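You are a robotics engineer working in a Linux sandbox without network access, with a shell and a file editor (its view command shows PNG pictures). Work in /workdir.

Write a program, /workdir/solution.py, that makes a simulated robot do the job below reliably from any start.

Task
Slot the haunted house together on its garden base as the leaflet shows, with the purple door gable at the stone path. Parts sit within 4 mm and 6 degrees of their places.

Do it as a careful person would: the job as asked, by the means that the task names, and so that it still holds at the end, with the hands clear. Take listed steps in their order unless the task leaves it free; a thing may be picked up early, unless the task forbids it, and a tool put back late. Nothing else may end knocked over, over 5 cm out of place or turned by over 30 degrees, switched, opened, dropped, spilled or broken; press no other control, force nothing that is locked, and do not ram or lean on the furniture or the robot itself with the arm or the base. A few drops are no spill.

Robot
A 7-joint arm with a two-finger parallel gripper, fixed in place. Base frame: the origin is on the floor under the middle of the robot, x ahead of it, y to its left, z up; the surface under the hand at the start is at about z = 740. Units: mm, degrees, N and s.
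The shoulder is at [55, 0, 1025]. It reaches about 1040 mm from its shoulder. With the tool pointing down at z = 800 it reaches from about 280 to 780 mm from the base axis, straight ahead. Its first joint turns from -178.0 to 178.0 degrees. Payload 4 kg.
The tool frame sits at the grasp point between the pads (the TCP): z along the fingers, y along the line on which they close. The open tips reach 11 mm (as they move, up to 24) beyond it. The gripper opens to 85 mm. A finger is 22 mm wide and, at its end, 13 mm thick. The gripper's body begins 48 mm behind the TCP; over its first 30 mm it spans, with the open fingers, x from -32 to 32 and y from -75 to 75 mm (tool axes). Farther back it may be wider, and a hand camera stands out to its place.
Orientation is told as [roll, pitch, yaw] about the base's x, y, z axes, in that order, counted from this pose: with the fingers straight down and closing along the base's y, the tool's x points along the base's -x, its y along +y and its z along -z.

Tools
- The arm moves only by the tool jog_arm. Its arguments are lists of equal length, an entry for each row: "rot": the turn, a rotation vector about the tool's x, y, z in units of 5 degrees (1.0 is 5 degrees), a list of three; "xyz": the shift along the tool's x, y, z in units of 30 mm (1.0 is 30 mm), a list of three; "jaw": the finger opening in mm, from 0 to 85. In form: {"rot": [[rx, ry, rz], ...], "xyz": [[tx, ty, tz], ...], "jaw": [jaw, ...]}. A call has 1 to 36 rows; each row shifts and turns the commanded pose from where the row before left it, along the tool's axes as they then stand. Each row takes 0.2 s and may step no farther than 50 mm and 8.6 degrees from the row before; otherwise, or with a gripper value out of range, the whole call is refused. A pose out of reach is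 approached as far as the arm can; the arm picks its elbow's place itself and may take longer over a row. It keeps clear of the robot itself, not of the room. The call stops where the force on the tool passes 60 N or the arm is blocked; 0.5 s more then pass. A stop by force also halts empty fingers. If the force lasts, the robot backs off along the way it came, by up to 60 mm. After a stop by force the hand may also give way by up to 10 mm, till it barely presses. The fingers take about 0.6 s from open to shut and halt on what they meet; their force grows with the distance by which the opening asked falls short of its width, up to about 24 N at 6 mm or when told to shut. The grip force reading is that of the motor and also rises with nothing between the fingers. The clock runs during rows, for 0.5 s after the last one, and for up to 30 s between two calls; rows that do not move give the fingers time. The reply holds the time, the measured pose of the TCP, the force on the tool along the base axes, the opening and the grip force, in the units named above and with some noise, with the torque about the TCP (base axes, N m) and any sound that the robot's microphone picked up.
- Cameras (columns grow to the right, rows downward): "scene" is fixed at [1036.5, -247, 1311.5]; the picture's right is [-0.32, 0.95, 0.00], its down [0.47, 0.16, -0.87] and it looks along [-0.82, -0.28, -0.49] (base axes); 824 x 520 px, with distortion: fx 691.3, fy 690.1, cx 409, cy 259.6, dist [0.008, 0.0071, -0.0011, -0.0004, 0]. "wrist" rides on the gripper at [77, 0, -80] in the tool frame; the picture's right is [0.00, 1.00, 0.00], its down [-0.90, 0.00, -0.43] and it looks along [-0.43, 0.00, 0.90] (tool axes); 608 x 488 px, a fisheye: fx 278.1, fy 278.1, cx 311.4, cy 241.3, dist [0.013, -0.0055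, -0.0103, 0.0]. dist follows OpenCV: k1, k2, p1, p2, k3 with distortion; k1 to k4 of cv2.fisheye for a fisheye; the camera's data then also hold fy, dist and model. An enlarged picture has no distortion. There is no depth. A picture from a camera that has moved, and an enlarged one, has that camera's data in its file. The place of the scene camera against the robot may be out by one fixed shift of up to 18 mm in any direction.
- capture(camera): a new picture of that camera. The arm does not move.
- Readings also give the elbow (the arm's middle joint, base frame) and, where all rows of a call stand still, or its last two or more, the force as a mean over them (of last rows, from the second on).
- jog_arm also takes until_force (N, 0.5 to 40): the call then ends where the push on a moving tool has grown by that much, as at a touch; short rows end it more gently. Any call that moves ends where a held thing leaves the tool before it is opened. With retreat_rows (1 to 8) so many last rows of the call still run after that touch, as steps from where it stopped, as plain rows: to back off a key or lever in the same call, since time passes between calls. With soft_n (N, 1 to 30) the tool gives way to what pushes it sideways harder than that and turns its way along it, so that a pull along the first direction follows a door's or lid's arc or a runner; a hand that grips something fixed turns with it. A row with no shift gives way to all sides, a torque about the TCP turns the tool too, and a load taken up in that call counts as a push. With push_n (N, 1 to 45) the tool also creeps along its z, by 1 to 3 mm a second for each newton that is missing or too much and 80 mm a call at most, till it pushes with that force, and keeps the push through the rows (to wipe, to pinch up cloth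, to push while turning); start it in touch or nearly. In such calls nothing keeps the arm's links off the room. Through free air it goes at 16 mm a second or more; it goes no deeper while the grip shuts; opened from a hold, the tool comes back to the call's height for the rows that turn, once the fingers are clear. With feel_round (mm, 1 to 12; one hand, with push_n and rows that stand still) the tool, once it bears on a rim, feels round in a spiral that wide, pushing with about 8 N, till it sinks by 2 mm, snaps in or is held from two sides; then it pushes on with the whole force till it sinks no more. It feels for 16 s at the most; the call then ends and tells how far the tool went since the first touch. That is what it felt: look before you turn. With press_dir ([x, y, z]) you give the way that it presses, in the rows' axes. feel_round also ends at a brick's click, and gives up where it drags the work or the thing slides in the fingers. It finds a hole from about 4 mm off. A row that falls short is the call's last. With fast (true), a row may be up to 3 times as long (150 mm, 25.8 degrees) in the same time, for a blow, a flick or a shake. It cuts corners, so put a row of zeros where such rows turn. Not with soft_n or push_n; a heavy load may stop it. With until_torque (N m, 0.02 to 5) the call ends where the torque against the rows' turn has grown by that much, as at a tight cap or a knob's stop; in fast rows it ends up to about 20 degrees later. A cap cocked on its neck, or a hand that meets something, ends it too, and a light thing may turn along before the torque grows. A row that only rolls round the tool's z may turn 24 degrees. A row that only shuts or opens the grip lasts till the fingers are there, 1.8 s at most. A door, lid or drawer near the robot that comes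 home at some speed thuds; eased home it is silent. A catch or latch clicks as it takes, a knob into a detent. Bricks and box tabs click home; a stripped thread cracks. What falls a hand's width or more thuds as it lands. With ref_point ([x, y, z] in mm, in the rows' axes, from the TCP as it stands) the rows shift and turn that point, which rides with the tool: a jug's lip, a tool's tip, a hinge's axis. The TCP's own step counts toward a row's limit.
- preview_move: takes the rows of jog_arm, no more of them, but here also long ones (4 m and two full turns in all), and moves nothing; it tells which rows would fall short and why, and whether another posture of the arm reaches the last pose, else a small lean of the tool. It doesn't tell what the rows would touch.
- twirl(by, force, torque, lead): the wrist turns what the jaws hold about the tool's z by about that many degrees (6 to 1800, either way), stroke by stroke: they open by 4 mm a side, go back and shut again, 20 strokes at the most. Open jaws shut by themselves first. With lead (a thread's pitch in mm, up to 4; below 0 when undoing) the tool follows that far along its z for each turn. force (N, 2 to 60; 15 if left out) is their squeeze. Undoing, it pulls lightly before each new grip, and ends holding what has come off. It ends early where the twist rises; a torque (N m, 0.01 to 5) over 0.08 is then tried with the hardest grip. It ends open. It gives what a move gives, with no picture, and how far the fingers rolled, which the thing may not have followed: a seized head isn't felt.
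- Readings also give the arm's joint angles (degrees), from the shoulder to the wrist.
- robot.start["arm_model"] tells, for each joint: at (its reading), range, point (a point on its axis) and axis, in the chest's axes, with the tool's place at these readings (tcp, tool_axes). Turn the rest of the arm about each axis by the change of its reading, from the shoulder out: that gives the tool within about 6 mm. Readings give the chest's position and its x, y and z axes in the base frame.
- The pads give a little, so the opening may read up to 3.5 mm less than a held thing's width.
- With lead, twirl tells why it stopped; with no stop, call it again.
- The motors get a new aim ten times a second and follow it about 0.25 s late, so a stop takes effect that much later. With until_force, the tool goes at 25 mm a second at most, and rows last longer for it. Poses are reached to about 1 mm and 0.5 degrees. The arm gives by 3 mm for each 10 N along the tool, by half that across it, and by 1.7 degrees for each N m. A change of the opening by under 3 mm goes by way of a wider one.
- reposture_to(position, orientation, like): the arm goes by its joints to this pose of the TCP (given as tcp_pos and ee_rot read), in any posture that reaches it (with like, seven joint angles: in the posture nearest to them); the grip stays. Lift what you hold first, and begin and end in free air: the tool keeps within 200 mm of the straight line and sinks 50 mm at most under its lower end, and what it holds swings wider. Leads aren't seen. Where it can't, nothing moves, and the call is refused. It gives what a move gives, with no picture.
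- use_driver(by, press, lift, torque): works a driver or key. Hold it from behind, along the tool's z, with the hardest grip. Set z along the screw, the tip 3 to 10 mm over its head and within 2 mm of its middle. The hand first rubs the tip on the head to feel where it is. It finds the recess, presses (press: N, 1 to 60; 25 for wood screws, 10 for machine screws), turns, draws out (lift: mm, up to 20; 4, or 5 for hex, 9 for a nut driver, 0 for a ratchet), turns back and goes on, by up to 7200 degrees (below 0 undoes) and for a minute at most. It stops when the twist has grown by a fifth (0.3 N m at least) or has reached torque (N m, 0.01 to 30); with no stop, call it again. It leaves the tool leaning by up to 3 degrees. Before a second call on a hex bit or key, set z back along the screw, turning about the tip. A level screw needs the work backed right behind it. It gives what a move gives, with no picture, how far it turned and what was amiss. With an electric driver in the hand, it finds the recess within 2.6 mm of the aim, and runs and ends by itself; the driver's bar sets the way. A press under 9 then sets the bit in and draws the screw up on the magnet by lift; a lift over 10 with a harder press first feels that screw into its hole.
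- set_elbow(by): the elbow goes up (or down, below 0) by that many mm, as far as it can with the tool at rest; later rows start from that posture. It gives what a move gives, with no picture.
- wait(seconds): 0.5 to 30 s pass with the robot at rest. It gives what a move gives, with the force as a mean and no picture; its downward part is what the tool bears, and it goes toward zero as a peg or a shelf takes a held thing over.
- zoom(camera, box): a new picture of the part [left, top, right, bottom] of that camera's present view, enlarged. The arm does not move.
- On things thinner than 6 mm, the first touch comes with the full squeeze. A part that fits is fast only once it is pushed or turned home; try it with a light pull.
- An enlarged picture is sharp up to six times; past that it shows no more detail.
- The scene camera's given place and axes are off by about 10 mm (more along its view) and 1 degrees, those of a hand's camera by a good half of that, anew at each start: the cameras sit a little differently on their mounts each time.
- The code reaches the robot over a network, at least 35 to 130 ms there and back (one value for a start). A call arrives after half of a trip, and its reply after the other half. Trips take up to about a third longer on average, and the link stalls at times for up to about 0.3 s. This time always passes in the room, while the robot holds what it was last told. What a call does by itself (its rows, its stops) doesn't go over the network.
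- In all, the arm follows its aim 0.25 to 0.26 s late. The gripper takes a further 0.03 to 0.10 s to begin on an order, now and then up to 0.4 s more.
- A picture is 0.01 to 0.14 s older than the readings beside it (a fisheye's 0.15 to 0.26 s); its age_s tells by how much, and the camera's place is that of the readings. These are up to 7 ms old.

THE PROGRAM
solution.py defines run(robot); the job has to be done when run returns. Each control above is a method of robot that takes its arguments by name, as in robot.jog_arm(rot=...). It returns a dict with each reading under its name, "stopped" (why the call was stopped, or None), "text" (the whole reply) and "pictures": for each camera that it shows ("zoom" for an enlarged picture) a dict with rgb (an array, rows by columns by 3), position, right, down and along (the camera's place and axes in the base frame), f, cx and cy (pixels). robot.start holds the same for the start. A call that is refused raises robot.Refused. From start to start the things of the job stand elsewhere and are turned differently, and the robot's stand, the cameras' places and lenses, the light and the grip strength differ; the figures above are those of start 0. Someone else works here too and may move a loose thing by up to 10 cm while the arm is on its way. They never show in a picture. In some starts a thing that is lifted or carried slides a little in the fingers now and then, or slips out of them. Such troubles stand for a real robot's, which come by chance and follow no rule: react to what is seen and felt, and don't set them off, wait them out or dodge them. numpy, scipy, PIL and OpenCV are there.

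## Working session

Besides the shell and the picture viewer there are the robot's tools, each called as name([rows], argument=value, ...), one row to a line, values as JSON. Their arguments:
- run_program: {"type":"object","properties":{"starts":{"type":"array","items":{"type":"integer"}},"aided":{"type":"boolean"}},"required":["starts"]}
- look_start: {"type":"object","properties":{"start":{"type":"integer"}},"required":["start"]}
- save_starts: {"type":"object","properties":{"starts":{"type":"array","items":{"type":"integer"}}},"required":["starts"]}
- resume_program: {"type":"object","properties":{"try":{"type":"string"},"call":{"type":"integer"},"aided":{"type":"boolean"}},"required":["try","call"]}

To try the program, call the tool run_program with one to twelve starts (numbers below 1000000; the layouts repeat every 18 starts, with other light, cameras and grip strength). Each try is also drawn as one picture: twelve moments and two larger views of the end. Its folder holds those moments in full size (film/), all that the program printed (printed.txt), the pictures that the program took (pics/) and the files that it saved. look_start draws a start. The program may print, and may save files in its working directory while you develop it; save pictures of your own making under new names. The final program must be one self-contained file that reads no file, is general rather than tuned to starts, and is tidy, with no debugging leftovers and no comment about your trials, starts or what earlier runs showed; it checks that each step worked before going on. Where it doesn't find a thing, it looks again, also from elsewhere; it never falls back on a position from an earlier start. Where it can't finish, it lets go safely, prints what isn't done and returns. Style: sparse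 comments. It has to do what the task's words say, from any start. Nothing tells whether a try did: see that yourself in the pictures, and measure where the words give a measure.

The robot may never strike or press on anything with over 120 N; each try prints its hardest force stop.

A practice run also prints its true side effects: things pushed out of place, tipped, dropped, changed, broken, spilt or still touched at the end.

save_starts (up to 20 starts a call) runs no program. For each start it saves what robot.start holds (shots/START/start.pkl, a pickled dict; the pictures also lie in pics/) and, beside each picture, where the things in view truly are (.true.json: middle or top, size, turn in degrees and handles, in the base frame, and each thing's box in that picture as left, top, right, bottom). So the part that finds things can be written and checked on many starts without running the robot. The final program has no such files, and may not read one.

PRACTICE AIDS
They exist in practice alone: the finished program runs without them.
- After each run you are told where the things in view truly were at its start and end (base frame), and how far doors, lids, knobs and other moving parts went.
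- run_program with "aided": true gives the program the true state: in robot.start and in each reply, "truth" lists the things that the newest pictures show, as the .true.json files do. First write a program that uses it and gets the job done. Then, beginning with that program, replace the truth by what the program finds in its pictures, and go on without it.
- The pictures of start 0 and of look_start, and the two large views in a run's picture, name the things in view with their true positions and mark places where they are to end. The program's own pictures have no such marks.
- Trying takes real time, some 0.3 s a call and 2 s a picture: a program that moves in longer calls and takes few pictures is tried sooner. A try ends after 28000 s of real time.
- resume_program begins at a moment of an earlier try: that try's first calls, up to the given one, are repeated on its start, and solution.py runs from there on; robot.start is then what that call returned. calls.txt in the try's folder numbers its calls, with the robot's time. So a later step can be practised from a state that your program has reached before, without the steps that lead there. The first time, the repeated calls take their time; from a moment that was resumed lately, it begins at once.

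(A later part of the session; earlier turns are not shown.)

```bash
cd /workdir; sed -n 340,392p dev/vision.py; cat dev/arm.py
```

```text
        return np.stack([map_coordinates(rgb[..., c], [uv[..., 1], uv[..., 0]], order=1, mode='nearest')
                         for c in range(3)], -1)

    def unlike(self, rgb, colour, shiny=False):
        dull, bright = np.moveaxis(TINTS[colour], -2, 0)[shiny:shiny + 2]
        off, span = (tint(rgb) - self.camera.cast - dull) / SPREAD, (bright - dull) / SPREAD
        shade = ((off * span).sum(-1) / ((span ** 2).sum(-1) + 1e-6)).clip(0, 1)
        return ((off - shade[..., None] * span) ** 2).sum(-1)

    def covered(self, things):
        """The pixels that show the hand or these things."""
        mask = np.zeros(self.rgb.shape[:2], np.uint8)
        for prism, T in self.blockers + [(p, thing.T) for thing in things for p in thing.prisms]:
            uv = self.project(carry(T, prism.skin()))
            mask[tuple(uv[self.shows(uv)].astype(int).T[::-1])] = 1
        return cv2.morphologyEx(mask, cv2.MORPH_CLOSE, np.ones((9, 9))) > 0

    def clear(self, points, world):
        """Which points nothing hides."""
        free = np.ones(len(points), bool)
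        for prism, T in self.blockers + [(p, thing.T) for thing in world for p in thing.prisms]:
            free[free] = ~prism.hides(T, points[free], self.T[:3, 3])
        return free

    def outline(self, things, world):
        """The edge samples of these things that ought to show."""
        e = np.vstack([placed(thing.T, prism.edges) for thing in things for prism in thing.prisms])
        sight = self.T[:3, 3] - e[:, :3]
        e = e[((sight * e[:, 9:12]).sum(1) > 0.03 * norm(sight)) & self.shows(self.project(e[:, :3]), 6)]
        at, across = self.across(e)
        breadth = -((self.project(e[:, :3] + e[:, 6:9] * e[:, 13:]) - at) * across).sum(1)
        e = e[breadth > 4]
        return e[self.clear(e[:, :3] + 0.05 * e[:, 9:12] + 0.3 * e[:, 6:9], world)]

    def across(self, edges):
        """Where edge samples fall in the picture, and the way out of their surfaces."""
        at = self.project(edges[:, :3])
        along = self.project(edges[:, :3] + 0.5 * edges[:, 3:6]) - at
        out = np.c_[along[:, 1], -along[:, 0]] / (norm(along)[:, None] + 1e-9)
        inward = self.project(edges[:, :3] + 0.5 * edges[:, 6:9]) - at
        return at, out * -np.sign((out * inward).sum(1))[:, None]

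    def profile(self, edges, at, out, span, step):
        """Along each sample's normal: the offsets (pixels) of steps out of its colour, and their worth."""
        n = int(span / step) + 5
        s = np.arange(-n, n + 1) * step
        rgb = self.sample(at[:, None] + s[None, :, None] * out[:, None], max(0.7, 0.6 * step))
        slope = norm(rgb[:, 2:] - rgb[:, :-2])
        level = norm(rgb[:, 2:] + rgb[:, :-2]) / 2 + 25
        unlike = self.unlike(rgb, edges[:, 12].astype(int)[:, None])
        inner, outer = unlike[:, :-6], unlike[:, 6:]
        a, b, c = slope[:, 1:-3], slope[:, 2:-2], slope[:, 3:-1]
        contrast = b / level[:, 2:-2]


# ---------------------------------------------------------------- moving

DOWN = pose(turn=(180, 0, 0))
REACH = 730.0
GIVE = np.array([0.15, 0.15, 0.3])


class Trouble(Exception):
    """A step did not work."""


class Stuck(Trouble):
    """A step did not work, and another try would not help."""


def tilt_of(T):
    return np.degrees(np.arccos(np.clip(-T[2, 2], -1, 1)))


def upward(T):
    """A frame at the tool whose y is the tool's and whose z is as near to straight up as the pads allow."""
    x = np.cross(T[:3, 1], (0, 0, 1))
    frame = T.copy()
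    frame[:3, 0], frame[:3, 2] = x / norm(x), np.cross(x / norm(x), T[:3, 1])
    return frame


def lifted(T, height):
    return pose(height * upward(T)[:3, 2]) @ T


class Arm:
    def __init__(self, robot):
        self.robot, self.now = robot, robot.start
        self.offset = np.zeros(3)
        self.jaw = min(85.0, self.now['opening'])
        self.aim = self.T
        model = self.now['arm_model']
        self.shoulder = np.array([*model['point'][0][:2], 0]) + self.now['chest position']
        self.hand = norm(np.subtract(model['tcp'], model['point'][5]))
        self.links = norm(np.diff(model['point'][1::2], axis=0))
        self.lens = inv(self.T) @ View(self.now['pictures']['wrist'], None).given

    @property
    def T(self):
        """The measured pose of the tool, in the frame in which the wrist camera's place is given."""
        T = pose(self.now['tcp_pos'] + self.offset)
        T[:3, :3] = Rotation.from_euler('xyz', self.now['ee_rot'], degrees=True).as_matrix() @ np.diag([-1, 1, -1])
        return T

    def align(self, tools, lenses):
        """Separates the camera's place on the hand from the offset between the two readings."""
        A = np.vstack([np.c_[T[:3, :3], np.eye(3)] for T in tools] + [np.c_[np.zeros((3, 3)), 0.1 * np.eye(3)]])
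        b = np.concatenate([L[:3, 3] - T[:3, 3] for T, L in zip(tools, lenses)] + [np.zeros(3)])
        x = np.linalg.lstsq(A, b, rcond=None)[0]
        self.lens[:3, 3] = x[:3]
        self.offset = self.offset + x[3:]
        self.aim = pose(x[3:]) @ self.aim

    def stretch(self, T):
        return norm(T[:3, 3] - self.hand * T[:3, 2] - self.shoulder)

    def bend(self, T):
        """The angle between the forearm and the tool, with the elbow up."""
        wrist = T[:3, 3] - self.hand * T[:3, 2] - self.shoulder
        upper, fore, span = *self.links, norm(wrist)
        slope = np.arcsin(wrist[2] / span) - np.arccos(np.clip((span ** 2 + fore ** 2 - upper ** 2) / (2 * span * fore), -1, 1))
        return np.degrees(np.arccos(np.r_[np.cos(slope) * wrist[:2] / norm(wrist[:2]), np.sin(slope)] @ T[:3, 2]))

    def twist(self, T):
        """How far the wrist is rolled from having the camera on the far side."""
        return wrap(bearing(T[:, 1]) + 90 - bearing(T[:3, 3] - self.shoulder))

    def drawn_in(self, T, limit=REACH - 8):
        """T, brought towards the robot as far as the arm's length and the wrist's bend demand."""
        wrist = T[:3, 3] - self.hand * T[:3, 2] - self.shoulder
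        inward = np.r_[-wrist[:2] / norm(wrist[:2]), 0]
        T = pose(inward * max(norm(wrist[:2]) - np.sqrt(max(limit ** 2 - wrist[2] ** 2, 0)), 0)) @ T
        while self.bend(T) > 114 and self.stretch(T) > 400:
            T = pose(2 * inward) @ T
        return T

    def rows(self, poses):
        steps = [inv(a) @ b for a, b in zip([self.aim] + poses, poses)]
        return dict(rot=[(turn_of(s) / 5).tolist() for s in steps], xyz=[(s[:3, 3] / 30).tolist() for s in steps],
                    jaw=[float(self.jaw)] * len(steps))

    def can_pass(self, poses):
        legs = [self.path(a, b, 200, eased=False) for a, b in zip([self.aim] + poses, poses)]
        try:
            reply = self.robot.preview_move(**self.rows([T for leg in legs for T in leg[::-1][::len(leg) // 6 + 1][::-1]]))
        except self.robot.Refused:
            return False
        print('    preview', reply['text'][:150])  #DEBUG
        return 'fall short' not in reply['text']

    def jog(self, poses, **options):
        """Runs through these poses. Returns why it stopped, if it did."""
        for k in range(0, len(poses), 36):
            chain = [self.aim] + poses[k:k + 36]
            self.now = self.robot.jog_arm(**self.rows(chain[1:]), **options)
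            stop, self.aim = self.now['stopped'], chain[-1]
            if not stop and 'out of reach' in self.now['text']:
                stop = 'at the limit of its reach'
            if 'push_n' in options:
                self.aim = self.T @ pose(-GIVE * (self.now['contact_force'] @ self.T[:3, :3]))
            elif stop and 'as much as was asked' in stop:
                line = np.linspace(chain[0][:3, 3], chain[-1][:3, 3], 1000)
                self.aim = pose(line[norm(line - self.T[:3, 3]).argmin()] - self.aim[:3, 3]) @ self.aim
            elif stop or norm(self.T[:3, 3] - self.aim[:3, 3]) > 8:
                self.aim = self.T
            if stop:
                return stop
        return None

    def path(self, a, b, step, eased=True):
        """Poses from a to b, rolling the way that keeps the wrist off its stop."""
        swing = self.twist(b) - self.twist(a) + wrap(bearing(b[:3, 3] - self.shoulder) - bearing(a[:3, 3] - self.shoulder))
        rest = turn_of(inv(a) @ flat(0, 0, 0, -swing) @ b)
        n = max(norm(b[:3, 3] - a[:3, 3]) / step, (abs(swing) + norm(rest)) / 8)
        n = int(n * 1.25 + 3 if eased else n + 1)
        speed = np.minimum(1, np.minimum(np.arange(n) + 0.3, np.arange(n)[::-1] + 0.1) / 1.7) if eased else np.ones(n)
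        poses = []
        for t in np.cumsum(speed) / speed.sum():
            T = flat(0, 0, 0, t * swing) @ a @ pose(turn=t * rest)
            T[:3, 3] = a[:3, 3] + t * (b[:3, 3] - a[:3, 3])
            poses.append(T)
        return poses

    def follow(self, poses):
        stop = self.jog(poses + poses[-1:])
        if stop:
            raise Trouble('the arm was ' + stop)

    def move(self, T, step=30):
        self.follow(self.path(self.aim, T, step))

    def travel(self, T):
        """Rises to the height of T and goes across, or goes across first if T is lower."""
        rise = T[2, 3] - self.aim[2, 3]
        corner = raised(self.aim, rise) if rise > 0 else raised(T, -rise)
        legs = [(self.aim, corner), (corner, T)] if abs(rise) > 4 else [(self.aim, T)]
        limit = max(REACH - 8, min(self.stretch(self.aim), REACH), min(self.stretch(T), REACH))
        self.follow([self.drawn_in(P, limit) for a, b in legs for P in self.path(a, b, 40)])

    def creep(self, T, force, step=5):
        """Goes straight to T unless something is touched first. Returns whether it was."""
        stop = self.jog(self.path(self.aim, T, step, eased=False), until_force=force)
        if stop and 'as much as was asked' not in stop:
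            raise Trouble('the arm was ' + stop)
        return bool(stop)

    def settle(self, T, point=(0, 0, 0), within=0.6, tries=8):
        """Brings a point that rides with the tool to where T puts it."""
        for attempt in range(tries):
            askew = inv(T) @ self.T
            askew[:3, 3] = 0
            goal = T if norm(turn_of(askew)) > 0.6 else T @ pose(point - carry(askew, point))
            miss = carry(self.T, point) - carry(T, point)
            if norm(turn_of(askew)) < 0.6 and norm(miss[:2]) < within * (1 + attempt / 8) and abs(miss[2]) < 1.5:
                return
            if attempt:
                slip = inv(self.aim) @ self.T
                self.aim = self.aim @ pose(0.5 * slip[:3, 3], turn_of(slip) * (abs(turn_of(slip)) > 0.33))
            if self.jog(self.path(self.aim, goal, 5, eased=False) + [goal @ pose((0, 0, 0.02))], until_force=5):
                return

    def straighten(self):
        """Leaves a posture with the shoulder thrown back or the elbow swung out."""
        joints = self.now['joint angles']
        if joints[1] < 0 or abs(joints[2]) > 50:
            way = bearing(self.T[:3, 3] - self.shoulder)
            T = flat(*self.shoulder[:2], 1080, way) @ flat(420, 0, 0) @ DOWN
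            turn = Rotation.from_matrix(T[:3, :3] @ np.diag([-1, 1, -1])).as_euler('xyz', degrees=True)
            try:
                self.now = self.robot.reposture_to(position=T[:3, 3].tolist(), orientation=turn.tolist(),
                                                   like=[float(way), 15, 0, 85, 0, 80, 0])
                self.aim = self.T
            except self.robot.Refused as refusal:
                print('Keeping the first posture:', refusal)

    def grip(self, opening):
        self.jaw = opening
        self.jog([self.aim])
        return self.now['opening']
```

```bash
cd /workdir; sed -n 1,390p dev/job.py
```

```text
# ---------------------------------------------------------------- grasps and places

Grasp = namedtuple('Grasp', 'tool width opening way')
Place = namedtuple('Place', 'stand local depth stage')
FACES, EDGES, SCOOP = range(3)
SEATED, RACKED, LOOSE = range(3)
COST = SCORE = itemgetter(0)

STEPS = ['window gable', 'door gable', 'side', 'side', 'roof', 'ghost', 'tree']
RACKS = [[('window gable', 75, 0), ('tree', 0, 0), ('side', -75, -12)],
         [('door gable', 75, 0), ('side', 0, -12), ('ghost', -75, 0)]]
HOUSE = flat(-28, 18, 0)
SEATS = {**{kind: [flat(x, y, 0)] for kind, (x, y, _) in SLOTS.items()},
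         'roof': [HOUSE @ flat(0, 0, 55.9, yaw) for yaw in (0, 180)],
         'side': [HOUSE @ flat(x, 0, 0, yaw) for x in (-42, 42) for yaw in (90, -90)]}
SEAT_DEPTH = {'side': 80, 'roof': 8}
SLOT_DEPTH = 11.5
# Where the fingertips may reach to on a part's faces, and the point of the tool's z about which it leans.
GABLE_TIPS = [(0, 69, 6), (0, 107, 20), (22, 78, 25), (-22, 78, 25)]
TIPS = {'window gable': GABLE_TIPS, 'door gable': GABLE_TIPS, 'side': [(0, 41, 9), (0, 57, 20), (30, 50, 25), (-30, 50, 25)],
        'roof': [(0, 69, 0)], 'ghost': [(0, 18, 6), (0, 41, 20)], 'tree': [(0, 37, 6), (0, 74, 20)]}
# Where a plate has edges for both pads: the middle, the way across, the width, and a shift for leaning fingers.
GABLE_SPANS = [(53.5, 35.4, 0, 70.9, -6.5), (-53.5, 35.4, 0, 70.9, 6.5), (0, -13.5, 90, 40, 7), (0, 83.2, 90, 79.4, -8)]
SPANS = {'window gable': GABLE_SPANS, 'door gable': GABLE_SPANS,
         'side': [(x, 35, 0, 70, -x / 10) for x in (0, 22, -22, 52, -52)],
         'ghost': [(0, 22, 0, 66.9, 0), (0, 8, 90, 34, -6), (0, 47, 90, 29.5, -6), (0, -13.5, 90, 22, 7)],
         'tree': [(0, 25, 90, 13.5, 0), (0, -13.5, 90, 22, 7)]}
EDGE_LEANS = (0, 28, -28, 44, -44)
SCOOP_SLOPE, SCOOP_RUN, OVERHANG = 40, 4, 21
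FREE_SPOTS = {'base': [(0, 15), (30, -10), (60, -10), (85, -10), (10, -55), (-60, -55), (60, 62)],
              'rack': [(x, y) for x in (-35, 0, 35) for y in (-50, -37, 37, 50)]}


def grasps(part, way):
    """The holds of one sort: on the faces or the chimney, across the edges of a lying plate, or under its top end."""
    if way == FACES:
        width, most = 20 if part.kind == 'roof' else 4, 56 if part.fallen else 32
        return [Grasp(flat(x, 0, z + 25, yaw) @ DOWN @ pose((0, 0, pivot), (0, lean, 0)) @ pose((0, 0, -pivot)),
                      width, width + (20 if part.stage == LOOSE else 28), way)
                for x, z, pivot in TIPS[part.kind][:None if part.stage == LOOSE else 1]
                for yaw in range(0, 360, 90 if part.kind == 'roof' else 180) for lean in range(-most, most + 1, 4)]
    if way == EDGES:
        holds = []
        for lean, (x, z, across, width, shift), face, yaw in product(EDGE_LEANS, SPANS.get(part.kind, []), (0, 180), (0, 180)):
            side, opening = np.sign(lean), min(width + 11, 85)
            spot = flat(x, 0, z) @ UPRIGHT @ flat(0, 0, 0, across) @ pose((shift * abs(side), 0, 0), (face, 0, 0))
            holds.append(Grasp(spot @ flat(0, 0, 0, yaw) @ pose((lean / 10 - 4.4 * side, 0, 2), (0, lean, 0))
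                               @ pose((11 * side, 0, -tip_of(opening))), width, opening, way))
        return holds
    return [Grasp(flat(0, 0, part.corners[:, 2].max() - depth + 25, yaw) @ DOWN, 4, 22, way)
            for depth in (20, 14, 9.5) for yaw in (0, 180) if part.kind != 'roof']


def fingertips(frame, step):
    """Poses of the shut hand with its tips on the origin of a level frame."""
    return [frame @ flat(0, 0, 0, yaw) @ DOWN @ pose(turn=(0, lean, 0)) @ pose((0, 0, -tip_of(0)))
            for yaw in range(0, 360, step) for lean in range(-36, 37, 12)]


def propped(part, T, share=1.0):
    """A lying plate's pose when it has been tipped about its foot, by this share of the way to the scoop's slope."""
    up = np.sign(T[2, 1])
    foot = np.array([0, -2 * up, part.corners[:, 2].min()])
    angle = share * (SCOOP_SLOPE - np.degrees(np.arcsin(T[2, 2])))
    return T @ pose(foot, (-up * angle, 0, 0)) @ pose(-foot)


def scooping(part, T, grasp, share):
    """The tool's pose, at its final slope, with the end of the lying plate between the pads."""
    end, final = (0, -2 * np.sign(T[2, 1]), part.corners[:, 2].max()), propped(part, T)
    return pose(carry(propped(part, T, share), end) - carry(final, end)) @ final @ grasp.tool


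def way_in(part, T, grasp):
    """Where the open hand comes down on a part at T."""
    if grasp.way != SCOOP:
        return T @ grasp.tool
    under = propped(part, T)[:3, 1] * np.sign(T[2, 1]) * (grasp.opening - grasp.width) / 2
    return pose(under + SCOOP_RUN * T[:3, 2]) @ scooping(part, T, grasp, 0)


def shortfall(part, place):
    """How far a part's lowest point is from where a place would have it, in the stand's axes."""
    foot = foot_of(part, place)
    return carry(inv(place.stand.T) @ part.T, foot) - carry(place.local, foot)


def foot_of(part, place):
    heights = carry(place.local, part.corners)[:, 2]
    return part.corners[heights < heights.min() + 1].mean(0)


class Part(Thing):
    def __init__(self, kind, local, rack=None):
        super().__init__(kind, local, rack)
        self.rack, self.slot, self.stage, self.fallen = rack, local, RACKED, False
        self.misses = self.laid = 0

    def sits_in(self, place, within=3):
        there = carry(place.stand.T @ place.local, self.corners)
        return norm(there - carry(self.T, self.corners)).max() < within


# ---------------------------------------------------------------- the job

LEVEL = [15, 15, 0, 0, 0, 10]
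TRACE = []  #DEBUG


class Job:
    def __init__(self, robot):
        self.robot, self.arm, self.wrist = robot, Arm(robot), Camera()
        self.whole = View(robot.start['pictures']['wrist'], self.wrist)
        self.world, self.parts, self.table = [], [], 740.0
        self.base = self.back = self.lost = None
        self.chance = np.random.default_rng(0)
        self.held = self.grasp = self.origin = self.first_hold = None

    # -- looking

    def picture(self, points=None):
        """A wrist picture: the whole view, or enlarged round these points."""
        blockers = hand_shape(self.arm.T, self.arm.now['opening'])
        if points is None:
            return View(self.robot.capture(camera='wrist')['pictures']['wrist'], self.wrist, blockers)
        size = self.whole.size
        uv = self.whole.project(points, self.arm.T @ self.arm.lens @ self.wrist.mount)
        low, high = np.clip([uv.min(0), uv.max(0)], size / 2 - 190, size / 2 + 190)
        half = max((high - low).max() / 2 + 8, 50)
        middle = np.clip((low + high) / 2, half, size - half)
        box = [int(v) for v in (*(middle - half), *(middle + half))]
        return View(self.robot.zoom(camera='wrist', box=box)['pictures']['zoom'], self.wrist, blockers)

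    def close_up(self, thing, margin=10):
        points = np.vstack([carry(t.T, t.corners) for t in family(thing, self.world)])
        return self.picture(np.vstack([points + margin * d for d in np.r_[np.eye(3)[:2], -np.eye(3)[:2]]]))

    def overlook(self, centre, out, aside, twist, lean=0, height=205):
        """Takes the hand to a viewpoint, given along and across the line from the shoulder to centre."""
        ray = flat(*centre[:2], self.table + THICK, bearing(centre[:2] - self.arm.shoulder[:2]))
        self.arm.travel(self.over(ray @ flat(out, aside, height, twist) @ DOWN @ pose(turn=(0, lean, 0)), REACH - 30))

    def place_by_colour(self, thing, views, centre, radius, turn=180, cell=4.0):
        """Shifts and turns a thing over the table to where its colours match best. Returns the score."""
        hinge, rows = thing.hinge, []
        for member in family(thing, self.world):
            some = patches(member.kind)
            if member is not thing:
                some = some[(some[:, 3] >= 0) & (some[:, 2] > 12)]
            rows.append(np.c_[carry(inv(hinge) @ member.T, some[:, :3]), some[:, 3]])
        found, score = search(views, np.vstack(rows), centre, hinge[2, 3], radius, turn, cell)
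        thing.local = found @ inv(hinge) @ thing.T
        return score

    def refine(self, thing, views, spreads):
        for spread in spreads:
            vote(views, thing, self.world, spread)
        return fit(views, thing, self.world, LEVEL, [2, 1.5, 1, 1])

    def find(self, thing, views, centre, radius, turn):
        """Searches the views for a thing that has kept its height and tilt."""
        before = thing.T
        score, share = self.place_by_colour(thing, views, centre, radius, turn), self.refine(thing, views, (14, 5))
        print(f'find {thing.kind} {score:.2f} {share:.2f}', vector_of(thing.T).round(1))  #DEBUG
        if score < 0.2 or share < 0.45:
            thing.local = before
        return thing.local is not before

    def seek(self, thing, radius, turn):
        """Looks for a thing from several viewpoints round its last known place."""
        centre = thing.T[:3, 3]
        for out, aside in [(-0.4, 0), (-0.3, 0.5), (-0.3, -0.5), (-0.8, 0), (0, 0.9), (0, -0.9)]:
            self.overlook(centre, out * radius, aside * radius, np.clip(self.arm.twist(self.arm.T), -90, 90), height=240)
            if self.find(thing, [self.picture()], centre, radius, turn):
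                return
        raise Trouble(f'the {thing.kind} was not found')

    def relocate(self, thing):
        """Measures a thing on the table again. Returns whether it was seen from here, about where it was expected."""
        before = thing.T
        share = self.refine(thing, [self.close_up(thing)], (5,))
        print(f'  relocate {thing.kind} {share:.2f}', vector_of(inv(before) @ thing.T).round(2))  #DEBUG
        if share > 0.5:
            return True
        thing.local = before
        if not self.find(thing, [self.picture()], before[:2, 3], 140, 84):
            self.seek(thing, 180, 84)
            return False
        return alike(before, thing.T)

    def calibrate(self):
        """Looks at the base from five viewpoints, to measure it and the camera's place on the hand together."""
        arm, base = self.arm, self.base
        centre, wide, close, tools = base.T[:3, 3], [], [], []
        stations = [(-110, 110, 100), (-85, 80, 0, 0, 180), (-40, 0, 0, 22), (-85, -80, 0, 0, 180), (-110, -110, -100)]
        for station in stations[::1 if arm.twist(arm.T) > 0 else -1]:
            self.overlook(centre, *station)
            wide.append(self.picture())
            if not close:
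                self.place_by_colour(base, wide, centre, 200)
            close.append(self.close_up(base, 20))
            tools.append(arm.T)
        arm.align(tools, [v.given for v in close])
        self.place_by_colour(base, wide, centre, 200)
        lawn = carry(base.T, [row[:3] for row in patches('base') if row[3] == COLOUR['green']])
        self.wrist.cast = np.median([tint(v.sample(v.project(lawn))) for v in wide], (0, 1)) - TINTS[COLOUR['green'], 0]
        share = fit(close, base, self.world, [20, 20, 15, 0, 0, 10], [16, 12, 8, 4, 2, 1, 1], with_mount=True)
        print('calib', round(share, 2), vector_of(base.T).round(2), vector_of(self.wrist.mount).round(2), arm.offset.round(2), self.wrist.cast.round(2))  #DEBUG
        if share > 0.72:
            return wide
        self.wrist.mount, self.wrist.cast = np.eye(4), 0
        base.local = flat(*base.T[:2, 3], centre[2], bearing(base.T[:, 0]))
        return None

    def survey(self):
        """Finds the base, both racks with their parts, and the roof."""
        arm, scene = self.arm, View(self.robot.start['pictures']['scene'], Camera())
        base = self.base = Thing('base', flat(0, 0, self.table + THICK))
        self.world.append(base)
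        self.place_by_colour(base, [scene], arm.shoulder, 850, cell=8)
        arm.straighten()
        views = self.calibrate()
        for radius in (200, 500, 500):
            if not views:
                centre, views = base.T[:3, 3], []
                for aside in (-0.5, 0, 0.5):
                    self.overlook(centre, -150, aside * radius, 0, height=280)
                    views.append(self.picture())
                self.place_by_colour(base, views, centre, radius)
                views = self.calibrate()
        if not views:
            raise Trouble('the garden base was not found')
        self.table, centre = base.T[2, 3] - THICK, base.T[:3, 3]
        racks = [Thing('rack', pose(centre)) for _ in RACKS]
        groups = [[rack] + [Part(kind, flat(0, y, z), rack) for kind, y, z in load] for rack, load in zip(racks, RACKS)]
        for group in groups + [[Part('roof', flat(*centre[:2], self.table))]]:
            self.world += group
            if not self.find(group[0], views, centre, 450, 180):
                self.seek(group[0], 450, 180)
        self.parts = [thing for thing in self.world if isinstance(thing, Part)]
        # The racks flank the base and the leaflet stands behind it.
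        self.back = flat(*centre[:2], self.table, bearing(racks[0].T[:3, 3] - racks[1].T[:3, 3]))
        if carry(inv(self.back), arm.shoulder)[1] > 0:
            self.back = self.back @ flat(0, 0, 0, 180)

    def circle(self, centre, width):
        """Takes the hand to one viewpoint after another round a spot."""
        near = max(-190, 400 - norm(centre[:2] - self.arm.shoulder[:2]))
        for out, aside, lean in ((100, width, 10), (0, 0, 30), (100, -width, 10), (170, 0, 0)):
            yield self.overlook(centre, near + out, aside, 0, lean)

    def sightings(self, part, views, centre, radius):
        """The poses at which these views may show a part, the likeliest first."""
        rest = [thing for thing in self.world if thing is not part]
        known, fits, decoys, best = [thing for thing in rest if isinstance(thing, Part)], [], [], 0
        while best < 0.55 and len(decoys) < radius / 60:
            guesses = hunt(views, part.kind, known, self.relief(part), centre, radius, decoys)
            guesses += [(guesses[0][0], place.stand.T @ place.local) for place in self.places(part) if not decoys]
            decoys.append(carry(guesses[0][1], part.middle))
            for score, part.local in guesses:
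                share = fit(views, part, rest + [part], [8, 8, 8, 12, 12, 12], [6, 4, 3, 2, 1.5, 1])
                fits += [(share + score, part.local)] * int(share > 0.3)
                best = max(best, share)
                TRACE.append((share, score, part.local))  #DEBUG
            print(f'hunt {part.kind}', ' '.join(f'{a:.2f}+{b:.2f}' for a, b, _ in TRACE[-len(guesses):]))  #DEBUG
        return [T for _, T in sorted(fits, key=SCORE, reverse=True)]

    def locate(self, part):
        """Finds a part that was dropped or is not as it was left, and notes how it stands or lies."""
        centre = np.r_[part.hinge[:2, 3], self.table - 2]
        for radius in (150, 240, 400):
            views = [self.picture() for _ in self.circle(centre, 0.9 * radius)]
            for stand in self.world:
                before = stand.local
                if not isinstance(stand, Part) and self.refine(stand, views, (14, 5)) < 0.5:
                    stand.local = before
            for part.local in self.sightings(part, views, centre, radius)[:2]:
                self.world.append(part)
                if self.inspect(part):
                    self.lost = None
                    return
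                self.world.remove(part)
        raise Stuck(f'the {part.kind} was not found again')

    def inspect(self, part):
        """Measures a loose part closely from all sides. Returns whether it is really there."""
        def match():
            return [fit(views, part, self.world, [s] * 3 + [2 * s] * 3, [s / 1.5, 2, 1, 1]) for s in (6, 3)][-1]

        centre = np.r_[part.hinge[:2, 3], self.table - 2]
        views = [self.close_up(part, 15) for _ in self.circle(centre, 120)]
        share = match()
        if share < 0.6:
            first = share, part.local
            others = [(match(), part.local) for part.local in self.sightings(part, views, centre, 50)[:2]]
            share, part.local = max([first] + others, key=SCORE)
        print(f'inspect {part.kind} {share:.2f}', vector_of(part.hinge)[:3].round(1), part.T[:3, 1:3].T.round(2).tolist())  #DEBUG
        hook(self, part)  #DEBUG
        if share < 0.5:
            return False
        part.stage, part.fallen = LOOSE, True
        for place in self.places(part):
            if part.sits_in(place):
                part.parent, part.local, part.stage = place.stand, place.local, place.stage
                break
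        return True

    # -- planning

    def relief(self, *skip):
        return Relief([thing for thing in self.world if thing not in skip], self.base.T[:3, 3], self.table)

    def room_for(self, T, opening, relief):
        """Whether the hand can come down to T."""
        return all(relief.gaps(carry(lifted(T, height), hand_points(opening))).min() > 0 for height in (2, 25, 50, 80))

    def strain(self, T):
        """A cost that grows with the tool's tilt, towards the limits of the arm, and towards the leaflet."""
        stretch, twist, tilt = self.arm.stretch(T), abs(self.arm.twist(T)), tilt_of(T)
        _, behind, height = carry(inv(self.back) @ T, (0, 0, -self.arm.hand))
        return (1.5 * max(stretch - REACH + 25, 0) + 10 * max(stretch - REACH, 0) + 50 * (stretch > REACH)
                + 2 * max(330 - stretch, 0) + 0.05 * twist + 2 * max(twist - 140, 0) + 100 * max(twist - 170, 0)
                + 10 * max(self.arm.bend(T) - 110, 0) + 0.5 * tilt + 3 * max(tilt - 50, 0)
                + (tilt > 25) * max(behind - 80 - 0.4 * height, 0))

    def takes(self, part, T, way, relief):
        """The grasps of one sort that suit a part at T, with their costs."""
        if way == SCOOP and (abs(T[2, 0]) > 0.14 or not -0.05 < T[2, 2] < 0.6):
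            return
        for k, grasp in enumerate(grasps(part, way)):
            take = way_in(part, T, grasp)
            if tilt_of(take) > 60 or part.stage == LOOSE and self.arm.stretch(take) > REACH:
                continue
            later = [scooping(part, T, grasp, share) for share in (0.3, 1) if way == SCOOP]
            if all(self.room_for(P, grasp.opening, relief) for P in [take] + later):
                cost = self.strain(lifted(take, 20)) + self.chance.uniform(0, 25 * part.misses)
                if way == SCOOP:
                    cost += 0.1 * norm(carry(inv(self.back) @ take, (0, 0, -100))[:2])
                yield cost + k * (0.05 if way == FACES else 1) * (part.stage == LOOSE), grasp

    def places(self, part):
        """The slots in which a part can stand: its seats that are still free, and its place in the rack."""
        taken = [p.local[:3, 3] for p in self.parts if p.kind == part.kind and p.stage == SEATED and p is not part]
        flips = [flat(0, 0, 0, yaw) for yaw in ((0, 180) if part.fallen else (0,))]
        return ([Place(self.base, seat @ flip, SEAT_DEPTH.get(part.kind, SLOT_DEPTH), SEATED)
                 for seat in SEATS[part.kind] for flip in flips if all(norm(seat[:3, 3] - p) > 20 for p in taken)]
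                + [Place(part.rack, part.slot @ flip, SLOT_DEPTH, RACKED) for flip in flips if part.rack])

    def ledges(self, part, way, relief):
        """Places where a plate can lie with its top end over an edge and be taken in this way, with their costs."""
        lying = pose((0, OVERHANG, 2), (-90, 0, 0)) @ flat(0, 0, -part.corners[:, 2].max(), 180 * (part.T[2, 1] < 0)) @ flat(0, 0, 0, 180)
        foot = part.corners[part.corners[:, 2] < part.corners[:, 2].min() + 1]
        for stand in [thing for thing in self.world if thing.kind in FREE_SPOTS]:
            for side in range(4):
                along, out = stand.corners.max(0)[[side % 2, 1 - side % 2]]
                for x in np.linspace(25 - along, along - 25, int(along / 15)):
                    for yaw in (-25, 0, 25):
                        place = Place(stand, flat(0, 0, 0, 90 * side) @ flat(x, out, 0, yaw) @ lying, 0, LOOSE)
                        there = stand.T @ place.local
                        if relief.gaps(carry(there, foot)).max() < 5 and relief.gaps(carry(there, 1.04 * part.skin)).min() > -1:
                            costs = [cost for cost, _ in self.takes(part, there, way, relief)]
                            if costs:
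                                yield min(costs), place

    def arch(self, a, b, part, hold, opening, relief):
        """How far above the line from a to b the hand and its load have to pass."""
        points = np.vstack([hand_points(opening), carry(hold, part.skin[::3])])
        return 12 - min(relief.gaps(carry(T, points)).min() for T in self.arm.path(a, b, 10, eased=False))

    def lays(self, part, way, relief):
        """The holds by the edges, and the ledges, by which a lying plate can be got ready to be taken in this way."""
        takes = sorted(self.takes(part, part.T, EDGES, relief), key=COST)[:24]
        for later, place in sorted(self.ledges(part, way, relief), key=COST)[:60] if takes else []:
            for cost, grasp in takes:
                take, give = part.T @ grasp.tool, place.stand.T @ place.local @ grasp.tool
                if (tilt_of(give) < 50 and self.arm.stretch(give) < REACH and not alike(take, give)
                        and self.room_for(give, grasp.opening, relief)):
                    height = self.arch(take, give, part, inv(grasp.tool), grasp.opening, relief)
                    yield cost + later + self.strain(give) + 0.5 * height + 0.1 * norm((give - take)[:3, 3]), grasp, place

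    def moves(self, part):
        """The grasps and places by which a part can be brought on, the easiest first."""
        relief, options, onward = self.relief(part), [], []
        takes = [take for way in (FACES, SCOOP) for take in self.takes(part, part.T, way, relief)]
        for place, (cost, grasp) in product(self.places(part), takes):
            give = place.stand.T @ place.local @ grasp.tool
            if place.stage < part.stage and tilt_of(give) < 58 and self.room_for(give, grasp.opening, relief):
                onward.append(self.strain(raised(give, place.depth + 12)) + 40 * place.stage)
                if part.kind == 'roof':
                    cost += 2 * tilt_of(give) + 25 * abs(grasp.tool[0, 1])
```

```bash
cd /workdir; sed -n 390,760p dev/job.py
```

```text
                    cost += 2 * tilt_of(give) + 25 * abs(grasp.tool[0, 1])
                options.append((cost + onward[-1], grasp, place))
        if part.stage == LOOSE and part.laid < 8:
            for way, toll in ((SCOOP, 60), (EDGES, 220)):
                toll += min(onward, default=0) + 80 * part.laid
                options += [(cost + toll, grasp, place) for cost, grasp, place in self.lays(part, way, relief)]
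        return sorted(options, key=COST)

    def drags(self, part):
        """Poses of the shut fingers on a loose part and shifts that take it towards open ground, with their costs."""
        def usable(T):
            return self.arm.stretch(T) < REACH and self.room_for(T, 0, relief)

        relief, skin = self.relief(part), carry(part.T, part.skin)
        middle, downhill, tools = skin.mean(0), part.T[:3, 1] * np.sign(part.T[2, 1]), []
        for point in [middle] + [(middle + end) / 2 for end in skin[[*skin.argmin(0), *skin.argmax(0)]]]:
            spot = skin[(skin[:, 2] - 3 * norm((skin - point)[:, :2])).argmax()]
            tools += [(0.3 * self.strain(raised(T, 20)) + 0.5 * norm((spot - middle)[:2]), T)
                      for T in fingertips(pose(spot), 30) if usable(T)]
        tools.sort(key=COST)
        around = np.array([carry(flat(0, 0, 0, yaw), (r, 0, 0)) for yaw in range(0, 360, 5) for r in range(20, 90, 10)])
        for heading in range(0, 360, 15):
            open_for, fitting = 0, tools
            for length in range(10, 100, 10):
                shift = carry(flat(0, 0, 0, heading), (length, 0, 0))
                bumps = np.mean(relief.gaps(skin + shift) < -3)
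                fitting = list(dropwhile(lambda tool: not usable(pose(shift) @ tool[1]), fitting))
                if bumps > 0.04 or not fitting or open_for > 1:
                    break
                ways = any(any(self.takes(part, pose(shift) @ part.T, way, relief)) for way in (EDGES, SCOOP, FACES))
                open_for = (open_for + 1) * ways
                crowd = (middle[2] - skin[:, 2].min() - relief.gaps(middle + shift + around)).clip(0, 40).mean()
                stretch = self.arm.stretch(pose(middle + shift) @ DOWN)
                yield (fitting[0][0] + 1000 * bumps + 10 * crowd - 150 * open_for + abs(length - 35) - 50 * downhill @ shift / length
                       + max(stretch - REACH + 30, 340 - stretch, 0) + 0.1 * norm(middle + shift - self.base.T[:3, 3])
                       + self.chance.uniform(0, 10 * part.misses)), fitting[0][1], shift

    def plan(self, kind):
        """The part of this kind to handle next, with how to hold it and where to put it, if there is a way."""
        waiting = [p for p in self.parts if p.kind == kind and p.stage != SEATED]
        waiting, options = [p for p in waiting if p.stage == max(q.stage for q in waiting)], []
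        for part in waiting:
            for cost, grasp, place in self.moves(part)[:15]:
                take, give = way_in(part, part.T, grasp), place.stand.T @ place.local @ grasp.tool
                if not part.fallen or self.arm.can_pass([self.over(take), self.arm.drawn_in(take, REACH), self.over(take),
                                                         self.over(give), self.arm.drawn_in(give, REACH)]):
                    options.append((cost, part, grasp, place))
                    print(f'plan {kind} cost {cost:.0f} stage {part.stage}>{place.stage} on {place.stand.kind} way {grasp.way} {grasp.width} at', grasp.tool[::2, 3].round(), 'tilt', round(tilt_of(take)), round(tilt_of(give)), 'stretch', round(self.arm.stretch(take)), round(self.arm.stretch(give)), 'twist', round(self.arm.twist(take)), round(self.arm.twist(give)))  #DEBUG
                    break
        return min(options, key=COST)[1:] if options else (waiting[0], None, None)

    def over(self, T, limit=REACH - 8):
        """T, or the pose above it at which the hand and its load clear everything on the way there."""
        top = max([self.table + THICK + 122] + [carry(t.T, t.corners)[:, 2].max() for t in self.world if t is not self.held])
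        points = np.array([(x, 0, z) for x, z in ((-11, 30), (11, 30), (95, -70))], float)
        if self.held:
            points = np.vstack([points, carry(self.held.local, self.held.corners)])
        hang = max(-(points @ P[2, :3]).min() for P in self.arm.path(self.arm.aim, T, 200, eased=False))
        return self.arm.drawn_in(raised(T, max(0, top + hang + 14 - T[2, 3])), limit)

    # -- handling

    def approach(self, stand, local, rise):
        """Comes down to rise above a tool pose that is given on a stand. False if the stand has been moved."""
        arm, before = self.arm, stand.T
        arm.travel(self.over(lifted(stand.T @ local, rise)))
        if isinstance(stand, Part) and stand.stage == LOOSE:
            return True
        if not self.relocate(stand):
            if not alike(before, stand.T):
                return False
            arm.travel(self.over(lifted(stand.T @ local, rise)))
        goal = arm.drawn_in(lifted(stand.T @ local, rise), REACH)
        if arm.aim[2, 3] - goal[2, 3] < 8:
            return True
        if arm.creep(goal, 5):
            arm.move(raised(arm.aim, 15), 8)
        return self.relocate(stand)

    def draw_near(self, stand, T):
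        """If the tool pose T on a stand is out of reach, slides the stand closer under the fingertips."""
        arm = self.arm
        if arm.stretch(T) <= REACH or stand.kind not in FREE_SPOTS:
            return False
        shift = arm.drawn_in(T, REACH - 6)[:3, 3] - T[:3, 3]
        spots = [spot for x, y in FREE_SPOTS[stand.kind] for spot in fingertips(flat(x, y, 0), 90)]
        spots.sort(key=lambda s: self.strain(raised(stand.T @ s, 30)) + 0.3 * norm(s[:2, 3]))
        relief = self.relief(stand)
        spot = next((s for s in spots if self.room_for(stand.T @ s, 20, relief)), None)
        if spot is None or arm.stretch(stand.T @ spot) > REACH:
            raise Trouble(f'the {stand.kind} is out of reach')
        print('slide', stand.kind, shift.round(1), vector_of(spot @ inv(DOWN)).round())  #DEBUG
        arm.jaw = 0
        if self.approach(stand, spot, 70):
            if arm.creep(raised(stand.T @ spot, -5), 3, 4) and arm.T[2, 3] < (stand.T @ spot)[2, 3] + 6:
                goal = pose(shift * (1 + 3 / norm(shift))) @ arm.aim
                arm.jog([arm.aim] * 4 + arm.path(arm.aim, goal, max(2, norm(shift) / 30), eased=False), push_n=6)
                stand.local = pose(shift) @ stand.local
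            arm.move(raised(arm.aim, 15), 8)
            arm.travel(self.over(arm.aim))
            self.relocate(stand)
        return True

    def headroom(self, part, T):
        """How far the tool has to rise from T for the fingertips to be well clear of a part."""
        return carry(inv(upward(T)) @ part.T, part.corners)[:, 2].max() + 36

    def reach_for(self, kind):
        """Plans a move and brings the open hand over the part."""
        for _ in range(10):
            part, grasp, place = self.plan(kind)
            if not grasp:
                return part, None, None
            stand, take = part.parent or part, way_in(part, part.T, grasp)
            if (self.draw_near(place.stand, raised(place.stand.T @ place.local @ grasp.tool, place.depth + 12))
                    or self.draw_near(stand, raised(take, 20))):
                continue
            self.arm.jaw = grasp.opening
            if self.approach(stand, inv(stand.T) @ take, self.headroom(part, take)):
                return part, grasp, place
        raise Trouble(f'the {kind} could not be approached')

    def drag(self, part):
        """Slides a part that the hand has no room to take, under the fingertips."""
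        arm, options = self.arm, list(self.drags(part)) if part.stage == LOOSE and part.misses < 8 else []
        if not options:
            raise Stuck(f'there is no room for the hand at the {part.kind}')
        _, T, shift = min(options, key=COST)
        print('drag', part.kind, len(options), round(_), shift.round(), vector_of(inv(part.hinge) @ T @ pose((0, 0, 25)) @ inv(DOWN)).round())  #DEBUG
        part.misses, arm.jaw = part.misses + 1, 0
        arm.travel(self.over(lifted(T, 40)))
        if not arm.creep(lifted(T, 25), 4):
            arm.creep(lifted(T, -8), 1.5, 2)
        print('  touch', (arm.T - T)[:3, 3].round(1))  #DEBUG
        self.lose(part)
        if arm.T[2, 3] < T[2, 3] + 20:
            arm.jog([arm.aim] * 3 + arm.path(arm.aim, pose(shift) @ arm.aim, 1.1, eased=False), push_n=6)
            print('  dragged', (arm.T - T)[:3, 3].round(1), arm.now['contact_force'])  #DEBUG
            part.local = pose(shift) @ part.local
        arm.move(lifted(arm.aim, 25), 8)

    def pick(self, part, grasp):
        """Takes a part with the open hand that is over it, and lifts it a little."""
        arm, self.grasp, goal = self.arm, grasp, way_in(part, part.T, grasp)
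        above = lifted(goal, 0 if grasp.way == FACES else 7)
        blocked = arm.creep(above, 6)
        if not blocked:
            arm.settle(above, within=0.8, tries=5)
            if grasp.way != FACES and arm.creep(lifted(arm.aim, -9), 2, 1):
                blocked = (inv(goal) @ arm.T)[2, 3] < -3 - part.misses
                arm.aim = lifted(arm.aim, max((tip_of(grasp.opening) - tip_of(grasp.width)) * goal[2, 2] - 0.7, 0))
        print('  at grip', blocked, vector_of(inv(goal) @ arm.T).round(2), arm.now['contact_force'])  #DEBUG
        if not blocked and grasp.way == SCOOP:
            arm.follow([pose(-(SCOOP_RUN + 2) * part.T[:3, 2]) @ raised(goal, (arm.T - goal)[2, 3] + 0.5)])
            arm.grip(0)
            print('  pinch', arm.now['opening'], arm.now['gripper_force'], arm.now['contact_force'])  #DEBUG
            hook(self, part)  #DEBUG
            shift = pose(arm.aim[:3, 3] - scooping(part, part.T, grasp, 0.1)[:3, 3])
            arm.jog([shift @ scooping(part, part.T, grasp, share) for share in np.r_[0.15:1.05:12j]])
            part.local = arm.aim @ inv(grasp.tool)
        if not blocked:
            arm.grip(grasp.width - 9 if grasp.way == EDGES else 0)
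        if blocked or not self.gripping():
            part.misses += 1
            self.lose(part)
            raise Trouble(f'the grip missed the {part.kind}')
        print('  grip', arm.now['opening'], arm.now['gripper_force'], arm.now['contact_force'])  #DEBUG
        self.held, self.origin = part, Place(part.parent, part.local, SLOT_DEPTH, part.stage)
        part.put(part.T, arm)
        self.square_in_pads()
        self.first_hold = part.local
        self.measure_hold(moved=grasp.way == SCOOP)
        self.first_hold = part.local
        arm.creep(lifted(arm.aim, 17), 8, 4)
        self.measure_hold()
        if self.origin.stand and norm(carry(part.local @ inv(self.first_hold), (0, 0, 0))) > 8:
            raise Trouble(f'the {part.kind} slid in the fingers')

    def square_in_pads(self):
        """Puts the held part in the nearest pose that the flat pads allow."""
        hold = self.held.local
        k = np.argmax(abs(hold[1, :3]))
        square = np.cross(hold[:3, k] * np.sign(hold[1, k]), (0, 1, 0))
        centre = carry(hold, self.grasp.tool[:3, 3])
        self.held.local = pose(centre * (1, 0, 1), np.degrees(square)) @ pose(-centre) @ hold

    def gripping(self):
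        return abs(self.arm.now['opening'] - self.grasp.width) < min(0.14 * self.grasp.width + 1.5, 6)

    def check_grip(self):
        if not self.gripping():
            raise Trouble(f'the {self.held.kind} slipped')

    def measure_hold(self, moved=True):
        """Measures where the part is in the fingers, allowing for a slide since it was gripped."""
        self.check_grip()
        arm, part, before = self.arm, self.held, self.held.T
        seen = carry(before, part.corners[(carry(part.local, part.corners)[:, 0] > 5) | (self.grasp.way == EDGES)])
        view, holds = self.picture(np.vstack([seen, seen - (0, 0, 15)])), [part.local]
        if self.grasp.way == EDGES:
            hinge, slack, reaches = arm.T @ pose((0, 0, tip_of(self.grasp.width))), [2, 0.5, 1, 2, 4, 3], [4, 2, 1, 0.7]
        else:
            hinge, reaches = upward(arm.T), [1.8, 1, 0.6, 0.5]
            slack = [3] * 6 if part.kind == 'roof' else [0.3, 0.3, 3, 0.3, 0.3, 0.3] if moved else [1, 0.3, 0.2, 0.3, 0.3, 0.3]
            if moved:
                bite = 25 - carry(self.first_hold, part.corners)[:, 2].min()
                holds = [inv(arm.T) @ lifted(arm.T, -slide) @ self.first_hold for slide in np.arange(-8, bite, 4)]
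        fits = [(0.35, part.local)]
        for doubt, slack, reaches in ((0, slack, reaches), (0.1, np.maximum(slack, [4, 0, 4, 0, 6, 0]), [4, 2, 1, 0.6])):
            for part.local in holds:
                share = fit([view], part, self.world, slack, reaches, hinge)
                fits.append((share - doubt - 0.004 * norm(carry(part.T, part.middle) - carry(before, part.middle)), part.local))
            share, part.local = max(fits, key=SCORE)
            if share > 0.6:
                break
        print(f'  hold {share:.2f}', np.round([f[0] for f in fits], 2), vector_of(inv(hinge) @ part.T @ inv(before) @ hinge).round(2))  #DEBUG
        hook(self, part)  #DEBUG

    def insert(self, place):
        """Lowers the held part into a place until it is both felt and seen to be at the bottom."""
        arm, part, stand = self.arm, self.held, place.stand
        nudges, near, doubt = [0, 0, 0.8, -0.8, 1.5, -1.5], False, 0
        for _ in range(10):
            self.check_grip()
            near = self.relocate(stand) if near else self.approach(stand, place.local @ inv(part.local), place.depth + 12)
            if not near:
                continue
            self.measure_hold()
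            goal = stand.T @ place.local @ pose((0, nudges.pop(0), 0)) @ inv(part.local)
            entry = raised(goal, place.depth + 3)
            if arm.stretch(entry) > REACH + 4:
                raise Trouble(f'the place of the {part.kind} is out of reach')
            if not arm.creep(entry, 4):
                arm.settle(entry, carry(part.local, foot_of(part, place)))
            print('  entry', shortfall(part, place).round(2), turn_of(inv(stand.T @ place.local) @ part.T).round(2))  #DEBUG
            bottom = raised(arm.aim, goal[2, 3] - arm.T[2, 3])
            touched = place.depth > 30 and arm.creep(raised(bottom, 12), 4, 3) or arm.creep(raised(bottom, -7), 4, 1.5)
            print('  down', touched, shortfall(part, place).round(2), arm.now['contact_force'])  #DEBUG
            if touched:
                near = self.relocate(stand)
                self.measure_hold()
                miss = shortfall(part, place)
                print('  seated', near, miss.round(2))  #DEBUG
                # The depth of the hold is seen least well, so a shortfall that repeats is put down to that.
                if near and norm(miss[:2]) < 3 + doubt / 2 and -7 < miss[2] < 5.5 + doubt:
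                    return
                doubt = 3 if miss[2] < 8.5 else 0
            arm.move(raised(arm.aim, max(place.depth + 10 - shortfall(part, place)[2], 3)), 8)
            if not nudges:
                break
        raise Trouble(f'the {part.kind} would not go in')

    def release(self):
        arm, part = self.arm, self.held
        part.put(part.T, None)
        self.held = None
        arm.grip(min(self.grasp.opening, arm.now['opening'] + 20))
        arm.move(arm.drawn_in(lifted(arm.aim, max(self.headroom(part, arm.aim) + 4, 10)), REACH), 15)

    def leave_in(self, place):
        """Lets go of the part and checks that it stays."""
        arm, part = self.arm, self.held
        self.release()
        part.parent, part.local, part.stage = place.stand, place.local, place.stage
        across = part.T[:3, 1] * np.sign(part.T[:3, 1] @ (arm.shoulder - part.T[:3, 3]))
        upright = flat(*part.hinge[:3, 3], bearing(arm.aim[:, 1]) + 90) @ DOWN
        arm.travel(self.over(pose(60 * across) @ (upright if tilt_of(arm.aim) > 33 else arm.aim)))
        self.relocate(place.stand)
        share = fit([self.close_up(part)], part, self.world, [1, 1, 1, 1.5, 1.5, 1], [3, 1.5, 1, 1])
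        print(f'  check {share:.2f}', vector_of(inv(place.local) @ part.local).round(2))  #DEBUG
        if share > 0.45 and part.sits_in(place):
            part.local = place.local
        else:
            self.lose(part)

    def lay(self, place):
        """Carries a plate that is held by its edges low over the table, and lays it down."""
        arm, part = self.arm, self.held
        goal = place.stand.T @ place.local @ inv(part.local)
        height = self.arch(arm.aim, goal, part, part.local, self.grasp.opening, self.relief(part))
        corners = [arm.aim, raised(arm.aim, height), raised(goal, height)]
        arm.follow([arm.drawn_in(T, REACH) for a, b in zip(corners, corners[1:]) for T in arm.path(a, b, 25)])
        arm.creep(raised(goal, 8), 4)
        arm.creep(raised(goal, -5), 2, 1.5)
        print('  laid', height, shortfall(part, place).round(2), arm.now['opening'])  #DEBUG
        self.release()
        part.laid += 1
        if not self.inspect(part):
            self.lose(part)

    def lose(self, part):
        part.put(part.T, None)
        self.world.remove(part)
        self.lost, self.held, part.stage = part, None, LOOSE

    def empty_hand(self):
        """Puts a part that is still held back where it came from, and takes the open hand up."""
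        arm, part = self.arm, self.held
        if part and self.origin.stand and self.gripping():
            try:
                if norm(shortfall(part, self.origin)) > 4:
                    self.insert(self.origin)
                return self.leave_in(self.origin)
            except Trouble as trouble:
                print(f'Setting the {part.kind} down:', trouble)
        if self.held and arm.now['opening'] > arm.jaw + 2:
            back = (self.origin.stand.T if self.origin.stand else np.eye(4)) @ self.origin.local @ inv(self.first_hold)
            arm.travel(self.over(back))
            arm.creep(arm.drawn_in(raised(back, -3), REACH), 4, 3)
            self.release()
            self.lose(part)
        elif self.held:
            self.lose(part)
        if self.grasp and arm.jaw < self.grasp.width:
            arm.grip(min(arm.now['opening'] + 20, 85))
        arm.travel(self.over(arm.aim))

    def undone(self):
        seated = [part.kind for part in self.parts if part.stage == SEATED]
        return [kind for i, kind in enumerate(STEPS) if STEPS[:i + 1].count(kind) > seated.count(kind)]

    def advance(self):
        """Does the next thing: a part that has gone astray is found and brought back first."""
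        if self.held or self.lost:
            self.empty_hand()
        if self.lost:
            return self.locate(self.lost)
        part, grasp, place = self.reach_for(self.undone()[0])
        if not grasp:
            return self.drag(part)
        self.pick(part, grasp)
        if grasp.way == EDGES:
            return self.lay(place)
        self.insert(place)
        self.leave_in(place)

    def assemble(self):
        setbacks = 0
        for _ in range(90):
            if not self.undone() or setbacks > 24:
                return
            try:
                self.advance()
            except Stuck:
                raise
            except Trouble as trouble:
                print('Setback:', trouble)
                setbacks += 1

    def withdraw(self):
        """Sets down what is held, and takes the hand clear."""
        for _ in range(3):
            try:
                self.empty_hand()
                return self.overlook(self.base.T[:3, 3], -150, 0, 0, height=260)
            except Trouble as trouble:
                print('Setback:', trouble)


def run(robot):
    job = Job(robot)
    try:
        job.survey()
        job.assemble()
    except Trouble as trouble:
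        print('Stopped:', trouble)
    job.withdraw()
    print('Not in place: ' + ', '.join(job.undone()) if job.undone() else 'The house is together.')
```

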